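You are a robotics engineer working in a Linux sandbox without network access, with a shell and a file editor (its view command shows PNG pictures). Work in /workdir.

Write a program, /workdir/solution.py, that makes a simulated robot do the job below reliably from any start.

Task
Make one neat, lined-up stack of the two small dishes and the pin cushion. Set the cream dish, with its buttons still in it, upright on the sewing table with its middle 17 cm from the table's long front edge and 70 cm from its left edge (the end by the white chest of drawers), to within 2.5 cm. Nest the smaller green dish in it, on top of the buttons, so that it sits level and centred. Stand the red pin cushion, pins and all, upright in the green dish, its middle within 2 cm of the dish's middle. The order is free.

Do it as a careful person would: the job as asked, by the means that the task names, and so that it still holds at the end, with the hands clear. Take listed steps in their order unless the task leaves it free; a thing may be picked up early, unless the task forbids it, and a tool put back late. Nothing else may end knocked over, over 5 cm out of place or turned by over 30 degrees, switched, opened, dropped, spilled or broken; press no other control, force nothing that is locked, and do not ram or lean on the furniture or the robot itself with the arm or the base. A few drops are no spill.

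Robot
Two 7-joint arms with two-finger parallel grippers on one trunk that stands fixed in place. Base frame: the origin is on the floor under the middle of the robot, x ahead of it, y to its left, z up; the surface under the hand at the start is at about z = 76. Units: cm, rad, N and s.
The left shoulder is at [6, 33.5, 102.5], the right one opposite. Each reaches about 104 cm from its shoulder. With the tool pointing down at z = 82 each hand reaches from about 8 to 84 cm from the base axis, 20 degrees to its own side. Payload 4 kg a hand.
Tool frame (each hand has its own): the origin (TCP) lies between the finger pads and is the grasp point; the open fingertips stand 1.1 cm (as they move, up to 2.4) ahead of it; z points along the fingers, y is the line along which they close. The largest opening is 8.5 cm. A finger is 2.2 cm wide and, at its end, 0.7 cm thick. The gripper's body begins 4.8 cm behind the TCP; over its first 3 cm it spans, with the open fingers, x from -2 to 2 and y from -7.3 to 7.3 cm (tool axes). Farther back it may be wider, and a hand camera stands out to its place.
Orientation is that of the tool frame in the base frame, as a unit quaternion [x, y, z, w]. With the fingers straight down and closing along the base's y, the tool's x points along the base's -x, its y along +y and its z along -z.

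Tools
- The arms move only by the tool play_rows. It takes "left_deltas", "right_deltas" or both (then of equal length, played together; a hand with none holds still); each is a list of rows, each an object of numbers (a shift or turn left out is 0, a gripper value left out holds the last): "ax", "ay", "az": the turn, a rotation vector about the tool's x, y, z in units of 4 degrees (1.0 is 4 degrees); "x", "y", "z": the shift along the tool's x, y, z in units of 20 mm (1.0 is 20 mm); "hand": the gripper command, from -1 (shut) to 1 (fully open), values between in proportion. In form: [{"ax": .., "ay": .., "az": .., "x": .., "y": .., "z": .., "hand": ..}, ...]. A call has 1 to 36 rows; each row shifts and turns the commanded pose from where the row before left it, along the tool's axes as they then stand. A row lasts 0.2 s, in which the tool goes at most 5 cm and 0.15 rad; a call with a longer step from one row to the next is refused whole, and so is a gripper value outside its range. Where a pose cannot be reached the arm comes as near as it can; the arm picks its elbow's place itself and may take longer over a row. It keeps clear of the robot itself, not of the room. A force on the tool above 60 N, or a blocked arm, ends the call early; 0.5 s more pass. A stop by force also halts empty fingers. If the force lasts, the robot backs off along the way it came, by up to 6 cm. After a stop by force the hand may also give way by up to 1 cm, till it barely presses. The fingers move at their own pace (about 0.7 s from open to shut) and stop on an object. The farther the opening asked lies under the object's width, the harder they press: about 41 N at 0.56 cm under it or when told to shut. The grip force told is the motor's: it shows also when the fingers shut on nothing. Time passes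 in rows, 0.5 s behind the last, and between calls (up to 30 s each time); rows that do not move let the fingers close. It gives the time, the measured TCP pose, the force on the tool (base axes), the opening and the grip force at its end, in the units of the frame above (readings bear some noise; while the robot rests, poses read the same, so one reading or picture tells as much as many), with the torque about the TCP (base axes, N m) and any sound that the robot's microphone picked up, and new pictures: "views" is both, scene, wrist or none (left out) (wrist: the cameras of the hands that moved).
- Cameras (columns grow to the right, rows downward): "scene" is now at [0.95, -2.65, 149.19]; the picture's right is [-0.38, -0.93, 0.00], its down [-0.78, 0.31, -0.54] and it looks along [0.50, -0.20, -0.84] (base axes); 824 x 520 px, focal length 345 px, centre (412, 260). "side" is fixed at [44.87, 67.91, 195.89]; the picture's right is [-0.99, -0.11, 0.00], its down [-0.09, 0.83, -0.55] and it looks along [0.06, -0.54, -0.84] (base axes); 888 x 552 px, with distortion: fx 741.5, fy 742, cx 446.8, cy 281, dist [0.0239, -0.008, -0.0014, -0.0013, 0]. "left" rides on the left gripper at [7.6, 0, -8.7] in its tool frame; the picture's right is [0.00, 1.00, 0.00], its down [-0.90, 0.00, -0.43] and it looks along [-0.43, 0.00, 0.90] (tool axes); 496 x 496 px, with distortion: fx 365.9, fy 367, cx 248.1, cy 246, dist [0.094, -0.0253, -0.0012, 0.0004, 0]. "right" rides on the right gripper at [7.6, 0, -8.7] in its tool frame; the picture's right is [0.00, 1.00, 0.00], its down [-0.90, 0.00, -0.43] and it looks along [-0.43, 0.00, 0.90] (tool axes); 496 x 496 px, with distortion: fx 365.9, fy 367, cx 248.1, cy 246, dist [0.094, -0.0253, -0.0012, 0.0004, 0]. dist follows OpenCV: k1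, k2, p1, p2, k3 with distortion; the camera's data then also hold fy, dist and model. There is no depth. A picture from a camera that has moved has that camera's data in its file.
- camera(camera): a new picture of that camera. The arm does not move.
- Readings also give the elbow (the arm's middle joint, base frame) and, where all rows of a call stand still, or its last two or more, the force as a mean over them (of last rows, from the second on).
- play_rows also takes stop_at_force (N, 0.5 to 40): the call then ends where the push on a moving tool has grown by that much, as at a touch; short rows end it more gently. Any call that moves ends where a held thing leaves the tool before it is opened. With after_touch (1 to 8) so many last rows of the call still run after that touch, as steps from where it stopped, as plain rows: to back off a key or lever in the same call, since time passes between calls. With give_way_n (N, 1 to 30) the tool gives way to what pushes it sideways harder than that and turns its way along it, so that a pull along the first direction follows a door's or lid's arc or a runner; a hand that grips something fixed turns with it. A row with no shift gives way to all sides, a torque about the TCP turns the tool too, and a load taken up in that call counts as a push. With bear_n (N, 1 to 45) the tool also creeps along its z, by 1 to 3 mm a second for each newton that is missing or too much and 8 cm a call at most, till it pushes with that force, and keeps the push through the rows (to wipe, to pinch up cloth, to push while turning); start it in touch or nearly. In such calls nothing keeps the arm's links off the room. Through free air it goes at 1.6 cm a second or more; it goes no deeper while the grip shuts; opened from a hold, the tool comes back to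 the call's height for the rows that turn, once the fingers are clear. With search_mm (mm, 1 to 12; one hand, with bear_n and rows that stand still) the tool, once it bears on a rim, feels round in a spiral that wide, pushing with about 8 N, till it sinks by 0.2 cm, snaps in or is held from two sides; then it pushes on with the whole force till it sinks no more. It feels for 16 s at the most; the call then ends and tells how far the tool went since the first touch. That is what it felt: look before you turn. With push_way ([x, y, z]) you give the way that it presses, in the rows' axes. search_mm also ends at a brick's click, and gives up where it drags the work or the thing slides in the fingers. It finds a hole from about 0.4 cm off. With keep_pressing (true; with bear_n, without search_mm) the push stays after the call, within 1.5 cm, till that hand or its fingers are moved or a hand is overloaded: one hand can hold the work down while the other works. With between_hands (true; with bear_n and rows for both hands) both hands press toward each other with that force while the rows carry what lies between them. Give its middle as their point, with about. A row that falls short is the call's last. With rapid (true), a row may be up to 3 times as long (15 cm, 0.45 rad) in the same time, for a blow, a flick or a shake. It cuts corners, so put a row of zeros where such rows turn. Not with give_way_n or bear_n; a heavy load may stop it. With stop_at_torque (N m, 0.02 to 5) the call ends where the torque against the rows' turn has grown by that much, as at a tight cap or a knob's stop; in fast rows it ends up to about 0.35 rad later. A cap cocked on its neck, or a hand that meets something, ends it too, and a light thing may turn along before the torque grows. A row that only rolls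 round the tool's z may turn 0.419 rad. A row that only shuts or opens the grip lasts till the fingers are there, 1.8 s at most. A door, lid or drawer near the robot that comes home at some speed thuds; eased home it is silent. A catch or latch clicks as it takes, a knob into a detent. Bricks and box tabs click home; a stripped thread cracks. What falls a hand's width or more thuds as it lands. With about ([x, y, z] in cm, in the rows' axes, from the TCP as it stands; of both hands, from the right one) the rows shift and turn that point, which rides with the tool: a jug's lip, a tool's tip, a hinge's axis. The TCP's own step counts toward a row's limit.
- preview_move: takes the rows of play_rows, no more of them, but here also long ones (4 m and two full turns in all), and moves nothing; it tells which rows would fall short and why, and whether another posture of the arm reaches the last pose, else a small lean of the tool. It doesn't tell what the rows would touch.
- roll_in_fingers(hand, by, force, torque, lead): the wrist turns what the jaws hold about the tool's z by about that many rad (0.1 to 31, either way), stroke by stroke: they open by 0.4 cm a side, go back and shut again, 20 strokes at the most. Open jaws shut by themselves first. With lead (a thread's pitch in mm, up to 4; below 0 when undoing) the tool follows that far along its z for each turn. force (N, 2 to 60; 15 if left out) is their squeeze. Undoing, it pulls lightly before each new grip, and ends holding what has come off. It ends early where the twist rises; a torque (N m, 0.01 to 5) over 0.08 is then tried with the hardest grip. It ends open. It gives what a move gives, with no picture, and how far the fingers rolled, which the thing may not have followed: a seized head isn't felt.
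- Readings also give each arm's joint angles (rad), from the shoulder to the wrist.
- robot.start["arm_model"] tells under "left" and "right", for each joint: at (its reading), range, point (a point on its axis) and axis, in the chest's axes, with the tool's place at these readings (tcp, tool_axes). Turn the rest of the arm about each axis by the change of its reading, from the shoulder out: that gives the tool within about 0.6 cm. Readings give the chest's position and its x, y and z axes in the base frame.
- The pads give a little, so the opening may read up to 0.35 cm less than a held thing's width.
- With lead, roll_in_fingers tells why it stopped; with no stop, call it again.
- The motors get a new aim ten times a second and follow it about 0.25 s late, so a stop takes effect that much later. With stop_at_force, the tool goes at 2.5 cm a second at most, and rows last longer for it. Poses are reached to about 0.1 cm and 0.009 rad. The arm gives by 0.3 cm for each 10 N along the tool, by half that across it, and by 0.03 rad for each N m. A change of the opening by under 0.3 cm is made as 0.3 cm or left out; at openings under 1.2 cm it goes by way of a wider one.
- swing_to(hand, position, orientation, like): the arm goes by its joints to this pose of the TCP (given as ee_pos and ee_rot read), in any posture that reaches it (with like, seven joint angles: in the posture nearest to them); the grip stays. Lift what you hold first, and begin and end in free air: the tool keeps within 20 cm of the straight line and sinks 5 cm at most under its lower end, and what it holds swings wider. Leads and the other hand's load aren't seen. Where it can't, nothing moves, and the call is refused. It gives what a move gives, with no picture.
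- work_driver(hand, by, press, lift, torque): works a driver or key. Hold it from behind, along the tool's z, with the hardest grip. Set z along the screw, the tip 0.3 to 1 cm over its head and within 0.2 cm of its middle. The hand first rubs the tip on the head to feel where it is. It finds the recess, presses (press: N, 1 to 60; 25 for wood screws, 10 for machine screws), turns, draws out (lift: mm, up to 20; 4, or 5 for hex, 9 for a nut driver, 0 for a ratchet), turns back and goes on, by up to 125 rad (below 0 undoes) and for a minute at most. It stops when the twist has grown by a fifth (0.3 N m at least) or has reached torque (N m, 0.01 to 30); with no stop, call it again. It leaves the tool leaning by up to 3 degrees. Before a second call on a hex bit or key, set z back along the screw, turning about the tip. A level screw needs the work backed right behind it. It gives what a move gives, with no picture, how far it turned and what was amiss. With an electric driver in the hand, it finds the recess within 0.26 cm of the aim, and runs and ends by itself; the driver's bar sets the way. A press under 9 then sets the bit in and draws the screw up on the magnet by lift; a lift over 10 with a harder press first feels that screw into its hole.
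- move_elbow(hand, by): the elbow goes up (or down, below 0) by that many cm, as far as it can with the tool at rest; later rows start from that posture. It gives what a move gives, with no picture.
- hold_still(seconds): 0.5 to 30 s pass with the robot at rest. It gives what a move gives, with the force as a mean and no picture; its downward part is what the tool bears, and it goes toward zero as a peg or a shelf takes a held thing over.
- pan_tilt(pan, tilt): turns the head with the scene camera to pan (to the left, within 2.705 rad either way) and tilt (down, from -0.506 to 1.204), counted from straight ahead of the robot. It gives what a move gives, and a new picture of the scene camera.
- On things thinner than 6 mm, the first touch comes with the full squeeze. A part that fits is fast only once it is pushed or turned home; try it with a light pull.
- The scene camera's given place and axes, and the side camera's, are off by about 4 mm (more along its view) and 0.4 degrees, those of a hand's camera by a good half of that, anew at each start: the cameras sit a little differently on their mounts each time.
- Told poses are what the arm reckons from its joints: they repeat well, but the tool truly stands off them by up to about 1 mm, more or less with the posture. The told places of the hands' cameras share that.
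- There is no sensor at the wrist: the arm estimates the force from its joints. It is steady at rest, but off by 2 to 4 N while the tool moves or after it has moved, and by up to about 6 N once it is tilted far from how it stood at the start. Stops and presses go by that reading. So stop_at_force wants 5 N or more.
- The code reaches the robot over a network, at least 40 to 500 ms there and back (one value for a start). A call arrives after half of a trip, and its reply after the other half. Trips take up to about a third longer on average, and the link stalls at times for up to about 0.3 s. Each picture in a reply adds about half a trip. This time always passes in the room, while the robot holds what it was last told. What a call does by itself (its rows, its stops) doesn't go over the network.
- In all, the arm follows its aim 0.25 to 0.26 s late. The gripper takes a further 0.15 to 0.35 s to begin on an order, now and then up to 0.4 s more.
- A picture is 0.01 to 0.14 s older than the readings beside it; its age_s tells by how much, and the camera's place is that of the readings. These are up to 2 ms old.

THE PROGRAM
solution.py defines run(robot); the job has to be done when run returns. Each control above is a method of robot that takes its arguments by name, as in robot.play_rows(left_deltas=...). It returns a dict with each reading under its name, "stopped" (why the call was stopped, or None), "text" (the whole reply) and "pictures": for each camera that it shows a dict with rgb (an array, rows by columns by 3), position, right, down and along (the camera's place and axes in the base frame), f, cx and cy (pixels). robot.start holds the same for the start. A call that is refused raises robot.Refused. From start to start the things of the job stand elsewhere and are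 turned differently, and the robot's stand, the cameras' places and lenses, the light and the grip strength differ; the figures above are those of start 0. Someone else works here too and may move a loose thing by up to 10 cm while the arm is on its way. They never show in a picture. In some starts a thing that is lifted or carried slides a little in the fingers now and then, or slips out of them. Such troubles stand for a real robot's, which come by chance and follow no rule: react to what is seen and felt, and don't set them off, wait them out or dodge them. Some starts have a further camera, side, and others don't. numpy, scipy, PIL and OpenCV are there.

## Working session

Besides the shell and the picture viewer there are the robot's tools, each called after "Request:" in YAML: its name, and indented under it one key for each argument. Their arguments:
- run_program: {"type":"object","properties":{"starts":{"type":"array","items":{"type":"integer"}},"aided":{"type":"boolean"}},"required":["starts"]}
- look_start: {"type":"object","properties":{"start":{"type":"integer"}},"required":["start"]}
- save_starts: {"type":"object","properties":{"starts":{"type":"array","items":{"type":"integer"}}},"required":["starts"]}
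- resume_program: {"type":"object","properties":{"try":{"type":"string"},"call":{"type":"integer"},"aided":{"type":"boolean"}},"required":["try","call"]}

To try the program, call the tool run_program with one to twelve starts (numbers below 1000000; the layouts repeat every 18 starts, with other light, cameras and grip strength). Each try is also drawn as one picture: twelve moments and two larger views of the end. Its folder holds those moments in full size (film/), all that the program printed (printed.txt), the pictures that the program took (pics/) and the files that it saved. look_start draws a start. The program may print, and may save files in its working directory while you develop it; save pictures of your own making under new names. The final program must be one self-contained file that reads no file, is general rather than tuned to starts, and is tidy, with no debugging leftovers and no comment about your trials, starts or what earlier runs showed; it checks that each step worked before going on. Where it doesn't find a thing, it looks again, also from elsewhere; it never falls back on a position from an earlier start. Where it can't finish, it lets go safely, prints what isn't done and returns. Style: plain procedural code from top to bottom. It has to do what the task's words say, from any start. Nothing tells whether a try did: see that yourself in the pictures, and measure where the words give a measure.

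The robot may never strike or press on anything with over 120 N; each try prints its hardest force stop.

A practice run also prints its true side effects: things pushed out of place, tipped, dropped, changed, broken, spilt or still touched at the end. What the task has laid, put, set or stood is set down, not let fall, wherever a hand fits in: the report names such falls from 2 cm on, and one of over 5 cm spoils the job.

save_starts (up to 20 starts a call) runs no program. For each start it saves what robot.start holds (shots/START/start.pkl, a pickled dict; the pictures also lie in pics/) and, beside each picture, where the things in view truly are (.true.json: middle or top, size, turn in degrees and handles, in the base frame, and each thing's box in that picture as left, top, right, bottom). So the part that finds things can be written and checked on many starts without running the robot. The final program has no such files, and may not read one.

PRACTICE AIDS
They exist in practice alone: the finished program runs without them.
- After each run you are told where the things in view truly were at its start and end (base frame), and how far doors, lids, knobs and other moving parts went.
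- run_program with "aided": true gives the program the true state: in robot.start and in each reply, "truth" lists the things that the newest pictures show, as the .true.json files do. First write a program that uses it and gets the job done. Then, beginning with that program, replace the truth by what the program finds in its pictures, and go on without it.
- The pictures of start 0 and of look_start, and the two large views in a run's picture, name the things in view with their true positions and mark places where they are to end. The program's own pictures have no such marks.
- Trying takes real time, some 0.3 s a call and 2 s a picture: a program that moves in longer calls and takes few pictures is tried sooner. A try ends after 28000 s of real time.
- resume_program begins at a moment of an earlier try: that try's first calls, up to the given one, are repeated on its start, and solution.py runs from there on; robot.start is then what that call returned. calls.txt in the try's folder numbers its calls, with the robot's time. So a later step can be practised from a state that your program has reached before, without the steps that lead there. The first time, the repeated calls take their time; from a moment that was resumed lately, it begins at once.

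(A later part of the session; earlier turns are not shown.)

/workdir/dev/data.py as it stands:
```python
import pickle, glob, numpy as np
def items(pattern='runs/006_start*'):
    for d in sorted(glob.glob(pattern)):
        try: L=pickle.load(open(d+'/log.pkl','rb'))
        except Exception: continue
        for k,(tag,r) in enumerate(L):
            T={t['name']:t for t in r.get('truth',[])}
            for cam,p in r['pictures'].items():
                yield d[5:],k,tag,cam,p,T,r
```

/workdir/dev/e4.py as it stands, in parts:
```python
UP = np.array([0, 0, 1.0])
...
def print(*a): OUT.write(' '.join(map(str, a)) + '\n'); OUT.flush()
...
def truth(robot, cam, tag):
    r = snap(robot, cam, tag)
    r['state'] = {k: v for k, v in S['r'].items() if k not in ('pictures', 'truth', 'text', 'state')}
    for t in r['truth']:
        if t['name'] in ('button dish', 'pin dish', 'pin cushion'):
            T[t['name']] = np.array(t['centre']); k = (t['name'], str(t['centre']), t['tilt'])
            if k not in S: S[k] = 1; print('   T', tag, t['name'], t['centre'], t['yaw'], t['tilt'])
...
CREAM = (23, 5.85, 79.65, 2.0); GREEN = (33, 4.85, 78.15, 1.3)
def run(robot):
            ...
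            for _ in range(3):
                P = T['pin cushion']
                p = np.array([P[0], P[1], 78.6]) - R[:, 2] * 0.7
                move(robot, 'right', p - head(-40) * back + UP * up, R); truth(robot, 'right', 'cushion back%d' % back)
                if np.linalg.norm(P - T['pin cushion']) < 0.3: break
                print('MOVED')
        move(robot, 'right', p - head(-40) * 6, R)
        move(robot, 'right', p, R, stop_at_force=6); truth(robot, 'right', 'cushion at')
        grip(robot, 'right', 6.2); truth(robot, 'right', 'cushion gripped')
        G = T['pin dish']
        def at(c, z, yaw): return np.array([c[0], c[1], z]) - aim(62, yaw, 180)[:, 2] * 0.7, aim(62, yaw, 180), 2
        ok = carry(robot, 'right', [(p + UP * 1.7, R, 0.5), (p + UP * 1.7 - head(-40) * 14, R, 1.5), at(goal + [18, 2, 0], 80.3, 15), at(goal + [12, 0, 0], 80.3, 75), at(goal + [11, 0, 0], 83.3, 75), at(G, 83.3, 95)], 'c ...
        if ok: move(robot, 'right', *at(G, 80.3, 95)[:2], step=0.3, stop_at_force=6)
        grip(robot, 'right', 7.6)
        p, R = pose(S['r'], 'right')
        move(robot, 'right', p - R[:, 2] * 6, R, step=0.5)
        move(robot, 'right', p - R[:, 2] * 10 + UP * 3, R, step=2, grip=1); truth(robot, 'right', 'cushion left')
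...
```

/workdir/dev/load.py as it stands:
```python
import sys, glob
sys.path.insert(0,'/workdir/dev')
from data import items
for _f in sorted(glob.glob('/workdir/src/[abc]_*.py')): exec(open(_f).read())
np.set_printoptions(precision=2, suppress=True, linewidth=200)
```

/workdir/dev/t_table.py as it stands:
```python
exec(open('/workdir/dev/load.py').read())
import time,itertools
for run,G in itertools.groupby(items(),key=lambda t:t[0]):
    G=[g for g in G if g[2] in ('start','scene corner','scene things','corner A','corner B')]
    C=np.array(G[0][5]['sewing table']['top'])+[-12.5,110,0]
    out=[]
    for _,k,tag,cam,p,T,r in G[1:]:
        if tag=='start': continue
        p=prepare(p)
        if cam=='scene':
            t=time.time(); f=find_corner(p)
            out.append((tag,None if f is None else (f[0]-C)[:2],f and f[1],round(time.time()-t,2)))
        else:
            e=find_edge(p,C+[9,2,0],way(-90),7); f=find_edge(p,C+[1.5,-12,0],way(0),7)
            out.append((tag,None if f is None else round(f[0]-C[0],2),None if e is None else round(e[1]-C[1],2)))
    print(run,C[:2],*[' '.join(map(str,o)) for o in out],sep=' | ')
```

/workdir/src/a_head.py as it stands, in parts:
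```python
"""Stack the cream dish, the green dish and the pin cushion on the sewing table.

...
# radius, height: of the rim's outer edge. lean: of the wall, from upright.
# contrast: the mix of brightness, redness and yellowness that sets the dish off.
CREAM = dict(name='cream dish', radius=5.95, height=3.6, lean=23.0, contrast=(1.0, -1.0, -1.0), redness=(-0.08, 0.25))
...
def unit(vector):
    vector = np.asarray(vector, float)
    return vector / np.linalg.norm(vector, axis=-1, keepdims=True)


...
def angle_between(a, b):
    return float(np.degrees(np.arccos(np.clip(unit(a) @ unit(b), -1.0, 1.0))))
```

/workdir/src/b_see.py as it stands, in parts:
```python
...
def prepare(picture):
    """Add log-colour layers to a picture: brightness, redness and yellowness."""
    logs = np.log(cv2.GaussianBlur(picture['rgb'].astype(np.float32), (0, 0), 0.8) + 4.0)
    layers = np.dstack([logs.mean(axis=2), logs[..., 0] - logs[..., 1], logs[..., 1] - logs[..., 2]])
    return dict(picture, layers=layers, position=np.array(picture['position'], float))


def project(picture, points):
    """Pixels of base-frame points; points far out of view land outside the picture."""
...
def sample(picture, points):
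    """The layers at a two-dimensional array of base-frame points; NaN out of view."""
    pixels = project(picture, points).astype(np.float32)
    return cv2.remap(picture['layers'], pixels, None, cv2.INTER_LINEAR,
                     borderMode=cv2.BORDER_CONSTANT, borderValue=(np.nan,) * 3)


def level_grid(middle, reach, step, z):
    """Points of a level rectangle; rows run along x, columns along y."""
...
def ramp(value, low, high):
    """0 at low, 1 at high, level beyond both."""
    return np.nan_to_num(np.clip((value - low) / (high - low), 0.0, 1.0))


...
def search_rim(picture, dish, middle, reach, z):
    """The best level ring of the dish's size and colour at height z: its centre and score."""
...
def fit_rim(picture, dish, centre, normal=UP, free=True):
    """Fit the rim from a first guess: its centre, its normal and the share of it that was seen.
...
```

```bash
cd /workdir && cat > dev/t_dish.py <<'EOF'
exec(open('/workdir/dev/load.py').read())
import time,collections
out=collections.defaultdict(list)
for run,k,tag,cam,p,T,r in items():
    if 'scene' in tag: T=dict(T0,**T) if tag in('scene things','scene corner') else T
    if tag=='start': T0=T; continue
    for name,dish,tags in [('button dish',CREAM,('scene things','button dish back20','button dish back10','button dish back3','button dish at','cream left','cream check','green left','cushion left high','scene end')),('pin dish',GREEN,('scene things','pin dish back20','pin dish back10','pin dish back3','pin dish at','green left','scene nested','cushion left high'))]:
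        if tag not in tags or name not in T: continue
        P=prepare(p); c=np.array(T[name]['centre']); z=c[2]+(1.8 if dish is CREAM else 1.05)
        t=time.time()
        if cam=='scene': m,s=search_rim(P,dish,(60,0),(40,60),z)
        else: m,s=search_rim(P,dish,c,14,z)
        t1=time.time()
        f=fit_rim(P,dish,m); g=fit_rim(P,dish,m,free=False)
        out[name,tag].append(np.r_[int(run[-1]),s,(m-c)[:2],f['centre']-[c[0],c[1],z],angle_between(f['normal'],UP),T[name]['tilt'],f['share'],(g['centre']-c)[:2],g['share'],t1-t,time.time()-t1])
for k,v in out.items():
    print(k,'run score coarse(2) free(3) tilt true share | fixed(2) share | t t'); print(np.array(v))
EOF
python dev/t_dish.py
```

```text
('button dish', 'scene things') run score coarse(2) free(3) tilt true share | fixed(2) share | t t
[[ 1.    0.75  1.3   0.3  -1.9  -0.43  2.95  1.19  0.    1.    1.17  0.46  0.96  0.05  0.03]
 [ 2.    0.75 -0.45  0.3  -3.94 -0.29  2.99  0.64  0.    1.   -0.48  0.39  0.97  0.05  0.03]
 [ 3.    0.76 -0.7  -1.2  -4.19 -1.56  2.84  1.25  0.    1.   -0.89 -1.    1.    0.04  0.03]
 [ 4.    0.76  1.05  0.55 -1.05  0.09  1.87  1.56  0.    1.    0.89  0.69  0.94  0.05  0.03]
 [ 6.    0.8   0.1   0.2  -2.81 -0.33  2.55  0.93  0.    1.    0.16  0.33  0.97  0.05  0.03]
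 [ 7.    0.77 -0.85  0.7  -3.74 -0.21  2.79  0.53  0.    1.   -0.94  0.94  0.92  0.05  0.03]]
('pin dish', 'scene things') run score coarse(2) free(3) tilt true share | fixed(2) share | t t
[[ 1.    0.88  0.9   0.15 -0.81  0.61  1.89  3.09  0.    0.99  0.95  0.1   0.92  0.04  0.03]
 [ 2.    0.89 -0.5   0.35 -2.29  0.72  1.77  2.83  0.    1.   -0.44  0.26  1.    0.05  0.03]
 [ 3.    0.89 -1.2  -0.95 -3.19 -0.32  1.93  2.98  0.    0.76 -1.14 -0.95  0.74  0.04  0.03]
 [ 4.    0.91  0.8   0.5  -0.73  0.98  1.68  2.33  0.    0.96  0.79  0.47  0.92  0.04  0.03]
 [ 6.    0.91 -0.15  0.25 -1.92  0.76  1.63  1.94  0.    1.   -0.17  0.22  1.    0.04  0.03]
 [ 7.    0.84 -0.7   0.85 -2.09  1.    1.31  3.5   0.    1.   -0.9   0.87  0.99  0.04  0.03]]
('button dish', 'button dish back20') run score coarse(2) free(3) tilt true share | fixed(2) share | t t
[[ 1.    0.82  0.05 -0.2  -0.38 -0.12  0.44  1.21  0.    1.   -0.12 -0.07  0.92  0.01  0.03]
 [ 2.    0.85  0.05 -0.2  -0.31 -0.3   0.24  0.89  0.    1.   -0.17 -0.27  1.    0.01  0.03]
 [ 3.    0.84  0.05 -0.45 -0.33 -0.43  0.28  0.92  0.    1.   -0.17 -0.39  1.    0.01  0.03]
 [ 3.    0.81  0.05 -0.45 -0.31 -0.46  0.26  1.2   0.    1.   -0.17 -0.43  0.99  0.01  0.02]
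 [ 4.    0.86  0.05  0.05 -0.09  0.12 -0.02  1.04  0.    1.   -0.1   0.11  1.    0.02  0.02]
 [ 6.    0.87  0.05 -0.2  -0.34 -0.25  0.48  0.86  0.    1.   -0.06 -0.19  0.88  0.01  0.03]
 [ 7.    0.71 -0.2  -0.2  -0.61 -0.08  0.52  0.83  0.    1.   -0.31 -0.03  0.85  0.01  0.03]]
('button dish', 'button dish back10') run score coarse(2) free(3) tilt true share | fixed(2) share | t t
[[ 1.    0.81  0.05  0.05 -0.36 -0.07  0.29  0.95  0.    0.97 -0.18 -0.01  0.88  0.01  0.03]
 [ 2.    0.85 -0.2  -0.2  -0.24 -0.24 -0.01  0.82  0.    0.99 -0.24 -0.25  0.99  0.01  0.03]
 [ 3.    0.81  0.05 -0.45 -0.23 -0.39  0.14  0.69  0.    0.94 -0.16 -0.36  0.96  0.01  0.03]
 [ 3.    0.85  0.05 -0.45 -0.22 -0.42  0.13  0.76  0.    0.93 -0.15 -0.39  0.94  0.01  0.03]
 [ 4.    0.82  0.05  0.05  0.    0.11 -0.17  0.72  0.    0.96 -0.11  0.06  0.96  0.01  0.02]
 [ 6.    0.84  0.05  0.05 -0.26 -0.19  0.34  0.46  0.    1.   -0.04 -0.13  0.82  0.01  0.03]
 [ 7.    0.69  0.05  0.05 -0.44 -0.08  0.38  0.08  0.    0.97 -0.25  0.01  0.71  0.01  0.03]]
('button dish', 'button dish back3') run score coarse(2) free(3) tilt true share | fixed(2) share | t t
[[ 1.    0.69  0.05  0.05 -0.33 -0.02  0.24  0.6   0.    0.86 -0.15  0.07  0.69  0.01  0.03]
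 [ 2.    0.69 -0.2  -0.2  -0.19 -0.23 -0.08  0.6   0.    0.88 -0.24 -0.26  0.89  0.01  0.02]
 [ 3.    0.68  0.05 -0.45 -0.15 -0.4   0.07  0.45  0.    0.88 -0.09 -0.37  0.89  0.01  0.03]
 [ 3.    0.61  0.05 -0.45 -0.14 -0.37  0.04  0.58  0.    0.86 -0.11 -0.37  0.88  0.01  0.03]
 [ 4.    0.71 -0.2   0.05  0.03  0.08 -0.2   0.28  0.    0.89 -0.13  0.04  0.83  0.01  0.03]
 [ 6.    0.68  0.05  0.05 -0.17 -0.19  0.26  0.34  0.    0.9   0.03 -0.12  0.74  0.01  0.03]
 [ 7.    0.64  0.05  0.05 -0.32 -0.06  0.29  0.18  0.    0.9  -0.12  0.04  0.58  0.01  0.03]]
('button dish', 'button dish at') run score coarse(2) free(3) tilt true share | fixed(2) share | t t
[[ 1.    0.34 -0.2   0.05 -0.33 -0.05  0.22  0.54  0.    0.56 -0.26  0.04  0.44  0.01  0.04]
 [ 2.    0.34 -0.2  -0.2  -0.18 -0.24 -0.08  0.36  0.    0.62 -0.25 -0.27  0.6   0.01  0.03]
 [ 3.    0.31 -0.2  -0.2  -0.16 -0.41  0.06  0.21  0.    0.58 -0.12 -0.36  0.47  0.01  0.03]
 [ 3.    0.3  -0.2  -0.2  -0.18 -0.41  0.07  0.44  0.    0.61 -0.12 -0.36  0.57  0.01  0.03]
 [ 4.    0.35 -0.2   0.05  0.04  0.05 -0.24  0.76  0.    0.65 -0.12 -0.12  0.42  0.01  0.04]
 [ 6.    0.31 -0.2   0.05 -0.14 -0.13  0.23  0.63  0.    0.54 -0.06 -0.03  0.43  0.01  0.03]
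 [ 7.    0.32 -0.2   0.05 -0.28 -0.04  0.29  0.41  0.    0.6  -0.16  0.05  0.39  0.01  0.03]]
('button dish', 'cream left') run score coarse(2) free(3) tilt true share | fixed(2) share | t t
[[ 1.    0.79  0.05  0.05 -0.34  0.06  0.2   1.53  0.    1.   -0.22  0.04  1.    0.01  0.03]
 [ 2.    0.74  0.05 -0.2  -0.3  -0.22 -0.    1.21  0.    0.99 -0.29 -0.23  0.99  0.01  0.03]
 [ 3.    0.82 -0.2  -0.45 -0.33 -0.42  0.18  0.47  0.    1.   -0.18 -0.37  1.    0.01  0.03]
 [ 3.    0.67  0.05 -0.45 -0.41 -0.37  0.12  1.13  0.    0.94 -0.33 -0.38  0.96  0.01  0.03]
 [ 4.    0.68  0.3   0.3   0.11  0.17 -0.19  1.41  0.    0.94 -0.    0.18  0.93  0.01  0.02]
 [ 6.    0.76  0.3   0.05 -0.27 -0.08  0.32  0.92  0.    1.   -0.07 -0.1   0.88  0.01  0.03]
 [ 7.    0.46  0.3   0.05 -0.36  0.01  0.31  1.23  0.    0.97 -0.17  0.02  0.86  0.01  0.02]]
('button dish', 'cream check') run score coarse(2) free(3) tilt true share | fixed(2) share | t t
[[ 1.    0.56  0.3  -0.2  -0.04 -0.24  0.33  0.59  0.    0.79  0.22 -0.12  0.78  0.01  0.03]
 [ 2.    0.75  0.05  0.05 -0.24 -0.02  0.15  0.3   0.    1.   -0.12  0.03  1.    0.01  0.03]
 [ 3.    0.72 -0.2  -0.45 -0.36 -0.37  0.01  0.53  0.    0.97 -0.35 -0.37  0.97  0.01  0.03]
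 [ 4.    0.28 11.3  -8.2   8.63 -8.27  2.85 17.45  0.    0.31 11.36 -8.43  0.22  0.01  0.05]
 [ 6.    0.8   0.3  -0.2  -0.13 -0.3   0.28  0.37  0.    1.    0.1  -0.2   0.96  0.01  0.03]
 [ 7.    0.58  0.05  0.05 -0.31  0.02  0.24  0.08  0.    0.92 -0.12  0.13  0.85  0.01  0.03]]
('pin dish', 'pin dish back20') run score coarse(2) free(3) tilt true share | fixed(2) share | t t
[[ 1.    0.92  0.3  -0.2  -0.19 -0.01  0.42  1.53  0.    1.    0.09 -0.2   0.97  0.01  0.02]
 [ 2.    0.91  0.05  0.3  -0.39  0.35  0.31  0.94  0.    1.   -0.17  0.21  1.    0.01  0.03]
 [ 3.    0.92 -0.45  0.05 -0.79  0.06  0.17  1.55  0.    1.   -0.68 -0.02  1.    0.01  0.03]
 [ 3.    0.88 -0.45  0.05 -0.74  0.06  0.08  1.41  0.    1.   -0.69  0.01  1.    0.01  0.03]
 [ 4.    0.91  0.05  0.3  -0.43  0.33  0.38  1.18  0.    1.   -0.17  0.17  0.97  0.01  0.03]
 [ 6.    0.93  0.05 -0.2  -0.38 -0.02  0.4   1.74  0.    1.   -0.1  -0.22  0.97  0.01  0.03]
 [ 7.    0.89 -0.2   0.3  -0.53  0.39  0.18  1.23  0.    1.   -0.4   0.31  1.    0.01  0.02]
 [ 7.    0.7  -0.2   0.3  -0.47  0.37  0.09  6.01  6.    0.86 -0.27  0.36  0.43  0.01  0.05]]
('pin dish', 'pin dish back10') run score coarse(2) free(3) tilt true share | fixed(2) share | t t
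[[ 1.    0.92  0.3  -0.2  -0.08 -0.09  0.22  1.29  0.    1.    0.08 -0.25  1.    0.01  0.02]
 [ 2.    0.92  0.05  0.3  -0.18  0.28  0.11  0.77  0.    1.   -0.11  0.21  1.    0.01  0.02]
 [ 3.    0.93 -0.45  0.05 -0.64  0.01 -0.    1.03  0.    1.   -0.65  0.    1.    0.01  0.03]
 [ 3.    0.89 -0.7   0.05 -0.61  0.04 -0.12  0.88  0.    1.   -0.7   0.09  0.99  0.01  0.02]
 [ 4.    0.92  0.05  0.05 -0.31  0.26  0.26  1.02  0.    1.   -0.14  0.1   0.94  0.01  0.03]
 [ 6.    0.93  0.05 -0.2  -0.22 -0.12  0.19  1.44  0.    1.   -0.1  -0.26  1.    0.01  0.03]
 [ 7.    0.91 -0.2   0.3  -0.4   0.31  0.04  0.74  0.    1.   -0.37  0.28  1.    0.01  0.02]
 [ 7.    0.64 -0.2   0.3  -0.31  0.2  -0.    5.87  6.    0.88 -0.45  0.59  0.35  0.01  0.04]]
('pin dish', 'pin dish back3') run score coarse(2) free(3) tilt true share | fixed(2) share | t t
[[ 1.    0.72  0.05 -0.2  -0.   -0.17  0.1   1.11  0.    0.89  0.08 -0.23  0.89  0.01  0.03]
 [ 2.    0.74  0.05  0.3  -0.03  0.22  0.02  0.9   0.    0.88  0.02  0.21  0.81  0.01  0.02]
 [ 3.    0.72 -0.7   0.05 -0.5  -0.01 -0.18  1.11  0.    0.89 -0.65  0.1   0.86  0.01  0.02]
 [ 3.    0.71 -0.7   0.05 -0.5   0.01 -0.22  1.08  0.    0.85 -0.74  0.13  0.75  0.01  0.02]
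 [ 4.    0.71 -0.2   0.05 -0.32  0.25  0.26  0.48  0.    0.88 -0.11  0.09  0.67  0.01  0.03]
 [ 6.    0.73  0.05 -0.2  -0.16 -0.19  0.08  1.18  0.    0.9  -0.09 -0.24  0.9   0.01  0.03]
 [ 7.    0.75 -0.2   0.3  -0.21  0.26 -0.08  1.15  0.    0.9  -0.25  0.31  0.89  0.01  0.02]
 [ 7.    0.49 -0.2   0.3  -0.23  0.2  -0.09  5.57  6.    0.79 -0.32  0.26  0.76  0.01  0.03]]
('pin dish', 'pin dish at') run score coarse(2) free(3) tilt true share | fixed(2) share | t t
[[ 1.    0.7   0.3  -0.2   0.07 -0.22  0.06  1.14  0.    0.88  0.13 -0.26  0.89  0.01  0.03]
 [ 2.    0.71  0.05  0.05  0.03  0.18  0.01  0.78  0.    0.83  0.05  0.18  0.83  0.01  0.03]
 [ 3.    0.7  -0.45  0.05 -0.43 -0.05 -0.18  0.96  0.    0.88 -0.63  0.08  0.76  0.01  0.03]
 [ 3.    0.66 -0.7   0.05 -0.47  0.   -0.21  0.99  0.    0.85 -0.74  0.13  0.65  0.01  0.03]
 [ 4.    0.64 -0.2   0.05 -0.31  0.24  0.2   0.57  0.    0.82 -0.14  0.11  0.68  0.01  0.03]
 [ 6.    0.71  0.05 -0.2  -0.12 -0.2   0.07  1.02  0.    0.85 -0.06 -0.26  0.86  0.01  0.03]
 [ 7.    0.72 -0.2   0.3  -0.19  0.3  -0.07  0.84  0.    0.82 -0.26  0.34  0.83  0.01  0.02]
 [ 7.    0.44 -0.45  0.3  -0.23  0.15 -0.1   5.45  6.    0.83 -0.5   1.15  0.26  0.01  0.03]]
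('button dish', 'green left') run score coarse(2) free(3) tilt true share | fixed(2) share | t t
[[ 1.    0.52  0.05 -0.2   0.04 -0.17  0.15  0.61  0.    0.93  0.15 -0.13  0.93  0.01  0.03]
 [ 2.    0.52  0.05  0.05 -0.16 -0.01  0.17  0.41  0.    0.97 -0.03  0.03  0.97  0.01  0.03]
 [ 3.    0.12 14.05 -7.7  10.77 -8.11  2.23 59.1   0.    0.17 15.81 -6.35  0.17  0.01  0.06]
 [ 3.    0.55 -0.2  -0.45 -0.31 -0.34 -0.02  0.89  0.    0.94 -0.33 -0.36  0.96  0.01  0.03]
 [ 4.    0.31 -0.2   0.05 -0.34 -0.06  0.24  0.56  0.    0.9  -0.16  0.02  0.71  0.01  0.03]
 [ 6.    0.55  0.05 -0.45 -0.15 -0.38  0.29  0.5   0.    1.    0.06 -0.31  0.89  0.01  0.03]
 [ 7.    0.15 13.05 -7.7  13.11 -8.    2.06 18.1   0.    0.32 12.97 -7.51  0.18  0.01  0.06]
 [ 7.    0.41 -0.2   0.05 -0.37  0.03  0.16  0.53  0.    0.93 -0.26  0.07  0.93  0.01  0.03]]
('pin dish', 'green left') run score coarse(2) free(3) tilt true share | fixed(2) share | t t
[[ 1.    0.78  0.3   0.05 -1.02 -0.07  0.94  4.1   0.    0.72  0.14 -0.11  1.    0.01  0.04]
 [ 2.    0.74  0.05  0.05 -0.11  0.05 -0.05  0.66  0.    1.   -0.13  0.04  1.    0.01  0.02]
 [ 3.    0.88 -0.45 -0.2  -0.48 -0.18 -0.13  1.52  0.    0.99 -0.62 -0.16  0.97  0.01  0.03]
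 [ 3.    0.68 -0.2  -0.2  -0.25 -0.3  -0.24  0.98  0.    1.   -0.43 -0.38  1.    0.01  0.02]
 [ 4.    0.79 -0.2   0.05 -1.44  0.13  1.01  3.39  0.    0.67 -0.3  -0.04  1.    0.01  0.03]
 [ 6.    0.79  0.05 -0.2  -0.7  -0.75  0.5   4.67  0.    0.69  0.02 -0.26  1.    0.01  0.04]
 [ 7.    0.74 -0.2   0.3  -0.44  0.14 -0.07  5.83  6.    0.83 -0.58  0.36  0.36  0.01  0.03]
 [ 7.    0.75 -0.2   0.05 -1.24  0.06  0.73  4.65  0.    0.72 -0.23  0.05  1.    0.01  0.03]]
('pin dish', 'scene nested') run score coarse(2) free(3) tilt true share | fixed(2) share | t t
[[ 1.    0.75  0.8   0.3  -2.71  0.56  6.13 10.05  0.    0.65  0.71  0.21  0.96  0.04  0.03]
 [ 2.    0.78 -0.35  0.3  -0.82  0.2   0.65  0.95  0.    1.   -0.42  0.16  1.    0.04  0.02]
 [ 3.    0.74 -0.8  -0.6  -1.2  -0.64  0.36  2.14  0.    1.   -0.98 -0.68  0.97  0.04  0.03]
 [ 4.    0.66  0.6   0.8  -4.31  0.64  9.27 18.67  0.    0.43 -0.04  0.77  0.51  0.04  0.05]
 [ 6.    0.77  0.    0.45 -3.89  0.35  5.45  5.21  0.    0.9  -0.13  0.39  0.99  0.04  0.07]
 [ 7.    0.78 -0.7   0.75 -3.83  0.53  5.77 11.11  0.    0.79 -0.69  0.64  1.    0.04  0.04]]
('button dish', 'cushion left high') run score coarse(2) free(3) tilt true share | fixed(2) share | t t
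[[ 1.    0.44  0.3  -0.2   0.24 -0.4   0.28  0.71  0.    0.79  0.26 -0.28  0.76  0.01  0.03]
 [ 2.    0.42  0.3   0.05  0.15 -0.15  0.48  0.99  0.    0.83  0.13 -0.02  0.51  0.01  0.02]
 [ 3.    0.52 -0.2  -0.2  -0.39 -0.37  0.2   0.81  0.    0.85 -0.39 -0.3   0.85  0.01  0.03]
 [ 4.    0.42  0.05 -0.2  -0.04 -0.33  0.59  0.43  0.    0.82 -0.06 -0.15  0.51  0.01  0.03]
 [ 6.    0.36  0.05 -0.45  0.06 -0.53  0.28  1.56  0.    0.85  0.05 -0.47  0.64  0.01  0.03]
 [ 7.    0.52  0.05  0.05 -0.18 -0.16  0.53  0.14  0.    0.9  -0.2   0.01  0.51  0.01  0.03]]
('pin dish', 'cushion left high') run score coarse(2) free(3) tilt true share | fixed(2) share | t t
[[ 1.    0.42  0.3  -0.2   0.27 -0.31  0.05  1.99  0.    0.75  0.27 -0.27  0.76  0.01  0.04]
 [ 2.    0.44  0.3   0.05  0.71 -1.67  2.55 13.63  0.    0.5   0.15 -0.04  0.71  0.01  0.05]
 [ 3.    0.38 -0.2  -0.2   0.03 -2.64  3.76 13.28  0.    0.58 -0.28 -1.16  0.35  0.01  0.06]
 [ 4.    0.44  0.05  0.05 -0.02 -0.3   0.4   1.32  0.    0.79 -0.01 -0.17  0.61  0.01  0.03]
 [ 6.    0.44  0.05 -0.45  0.28 -2.77  3.63 13.57  0.    0.54  0.24 -1.1   0.33  0.01  0.05]
 [ 7.    0.39  0.05  0.05 -0.08  0.02  0.09  2.31  0.    0.79 -0.07  0.04  0.71  0.01  0.03]]
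('button dish', 'scene end') run score coarse(2) free(3) tilt true share | fixed(2) share | t t
[[  1.     0.44  48.2  -37.6   37.94 -32.92   9.03  29.16   0.     0.36  48.05 -37.57   0.47   0.05   0.05]
 [  2.     0.46  48.5  -37.95  36.83 -32.67   8.68  11.34   0.     0.43  48.07 -37.93   0.46   0.04   0.04]
 [  3.     0.44  47.4  -39.7   42.08 -36.97   3.92   4.92   0.     0.49  46.68 -39.43   0.44   0.05   0.04]
 [  4.     0.43  47.35 -36.5   44.42 -35.49   2.18  15.49   0.     0.39  46.96 -36.57   0.47   0.05   0.05]
 [  6.     0.44  48.75 -37.85  41.92 -35.01   4.89   6.04   0.     0.44  49.03 -37.88   0.5    0.04   0.04]
 [  7.     0.41  44.85 -35.15  16.95 -24.9   23.96  46.4    0.     0.36  44.89 -35.41   0.43   0.04   0.05]]
```

```bash
cd /workdir
python - <<'EOF'
exec(open('/workdir/dev/load.py').read())
ims=[]
for run,k,tag,cam,p,T,r in items():
    if (run[-1],tag) in [('4','cream check'),('7','cream check'),('4','green left'),('6','green left')] :
        P=prepare(p); g=level_grid(T['button dish']['centre'] if 'button dish' in T else (0,0),8,0.05,79.6)
        if 'button dish' not in T: continue
        L=sample(P,g); px=project(P,g).astype(np.float32)
        rgb=cv2.remap(p['rgb'][:,:,::-1],px,None,cv2.INTER_LINEAR)
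        f=lambda x,lo,hi: np.repeat((ramp(x,lo,hi)*255).astype(np.uint8)[...,None],3,2)
        ims.append(np.hstack([rgb,f(L[...,0],3.5,5.5),f(L[...,1],-.3,.5),f(L[...,2],-.1,.6),f(L@np.float32(CREAM['contrast']),3,5.5)]))
cv2.imwrite('v/a.png',np.vstack(ims))
EOF
```

```text
(no output)
```

View /workdir/v/a.png

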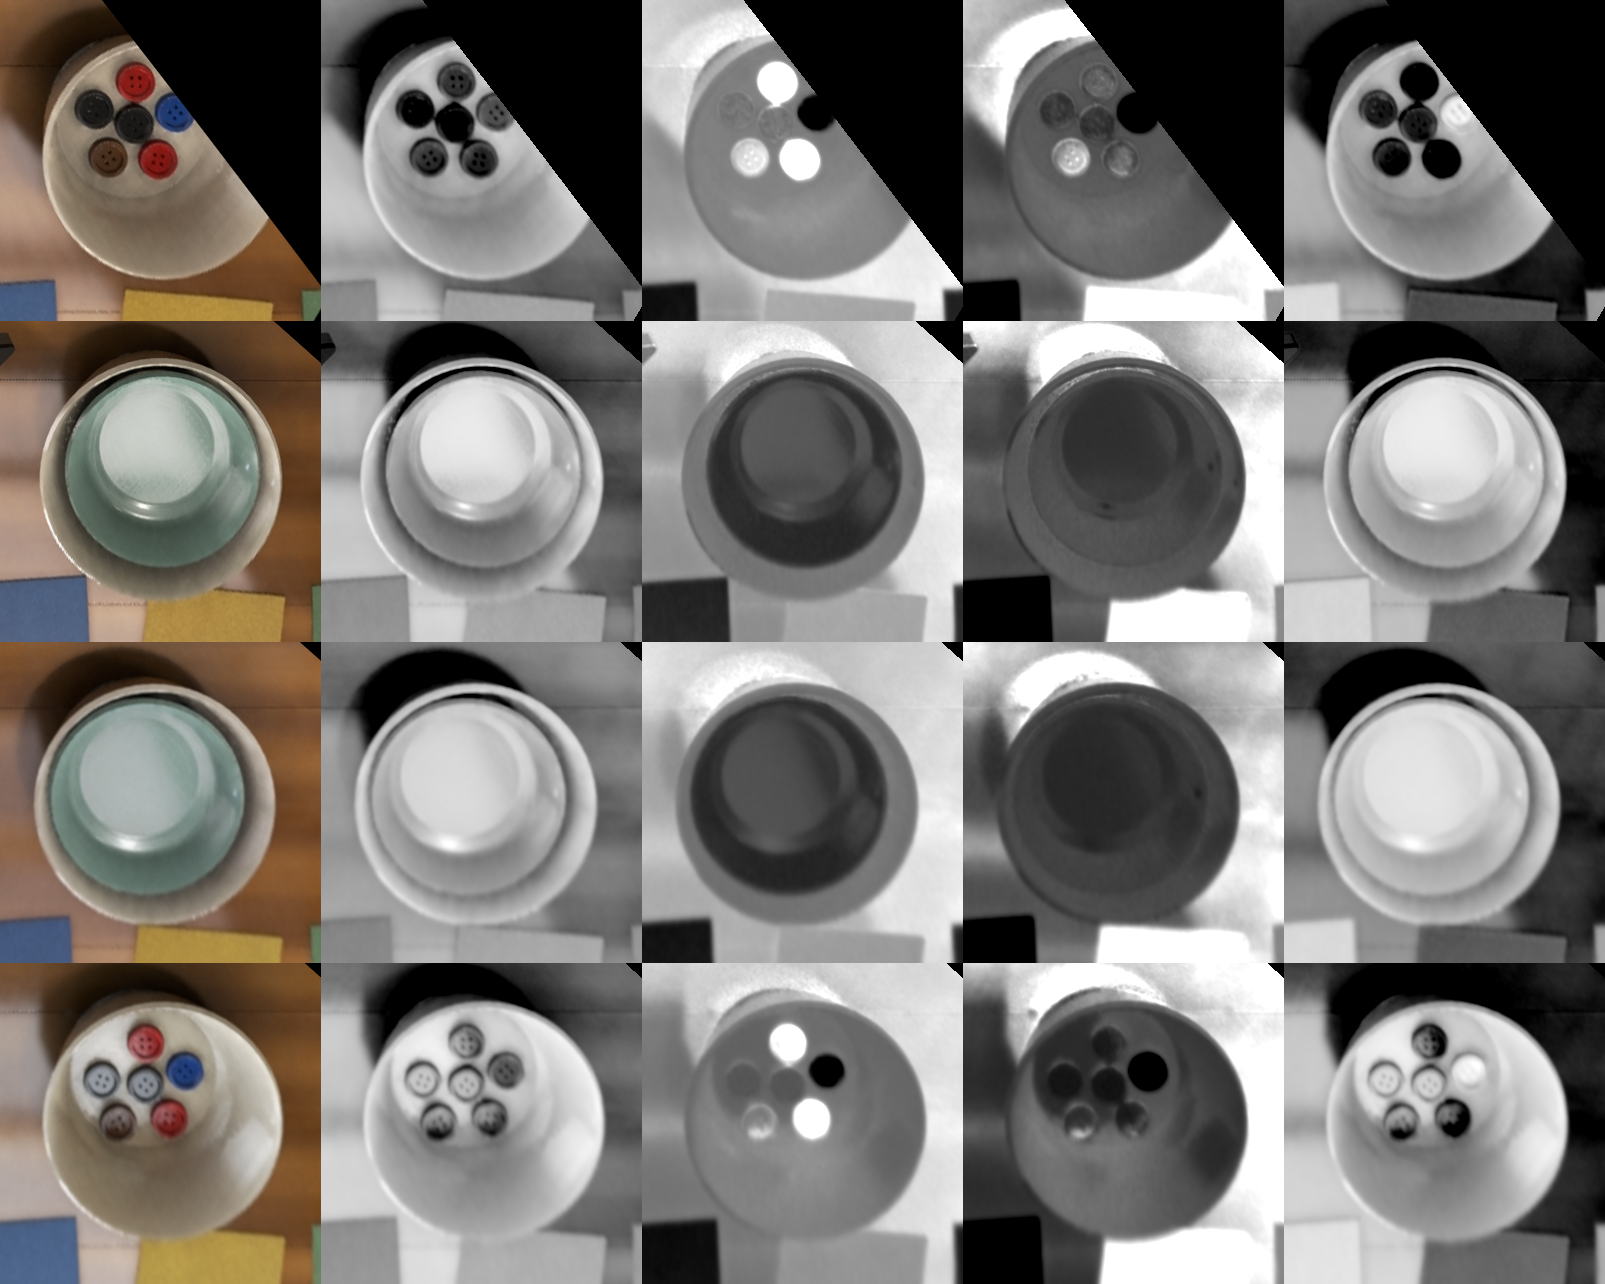

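```bash
cd /workdir && python - <<'EOF'
exec(open('/workdir/dev/load.py').read())
cols=[]
for run,k,tag,cam,p,T,r in items():
    if tag=='start': T0=T
    if (run[-1],tag) in [('1','scene things'),('2','scene things'),('3','scene things'),('2','cushion back16'),('4','cushion back13'),('2','cushion back8'),('7','cushion back8'),('2','cushion gripped'),('3','cushion left high')] :
        T=dict(T0,**T)
        P=prepare(p); c=np.array(T['pin cushion']['centre']); v=unit(c-P['position']); rt=unit(np.cross(v,UP)); dn=np.cross(v,rt)
        s=np.arange(-6,6,12/200); g=c+s[None,:,None]*rt+s[:,None,None]*dn
        L=sample(P,g); px=project(P,g).astype(np.float32)
        rgb=cv2.remap(p['rgb'][:,:,::-1],px,None,cv2.INTER_LINEAR); rgb=(255*(rgb/255.)**.6).astype(np.uint8)
        f=lambda x,lo,hi: np.repeat((ramp(x,lo,hi)*255).astype(np.uint8)[...,None],3,2)
        e=np.sqrt((3.4*v[2])**2+2.25**2*(1-v[2]**2))
        col=[rgb,f(L[...,0],2.3,4.8),f(L[...,1],-.6,1.0),f(L[...,1]-L[...,2],-.6,.8)]
        for im in col: cv2.ellipse(im,(100,100),(int(3.4/12*200),int(e/12*200)),0,0,360,(0,255,255),1)
        cols.append(np.vstack(col))
cv2.imwrite('v/a.png',np.hstack(cols))
EOF
```

```text
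(no output)
```

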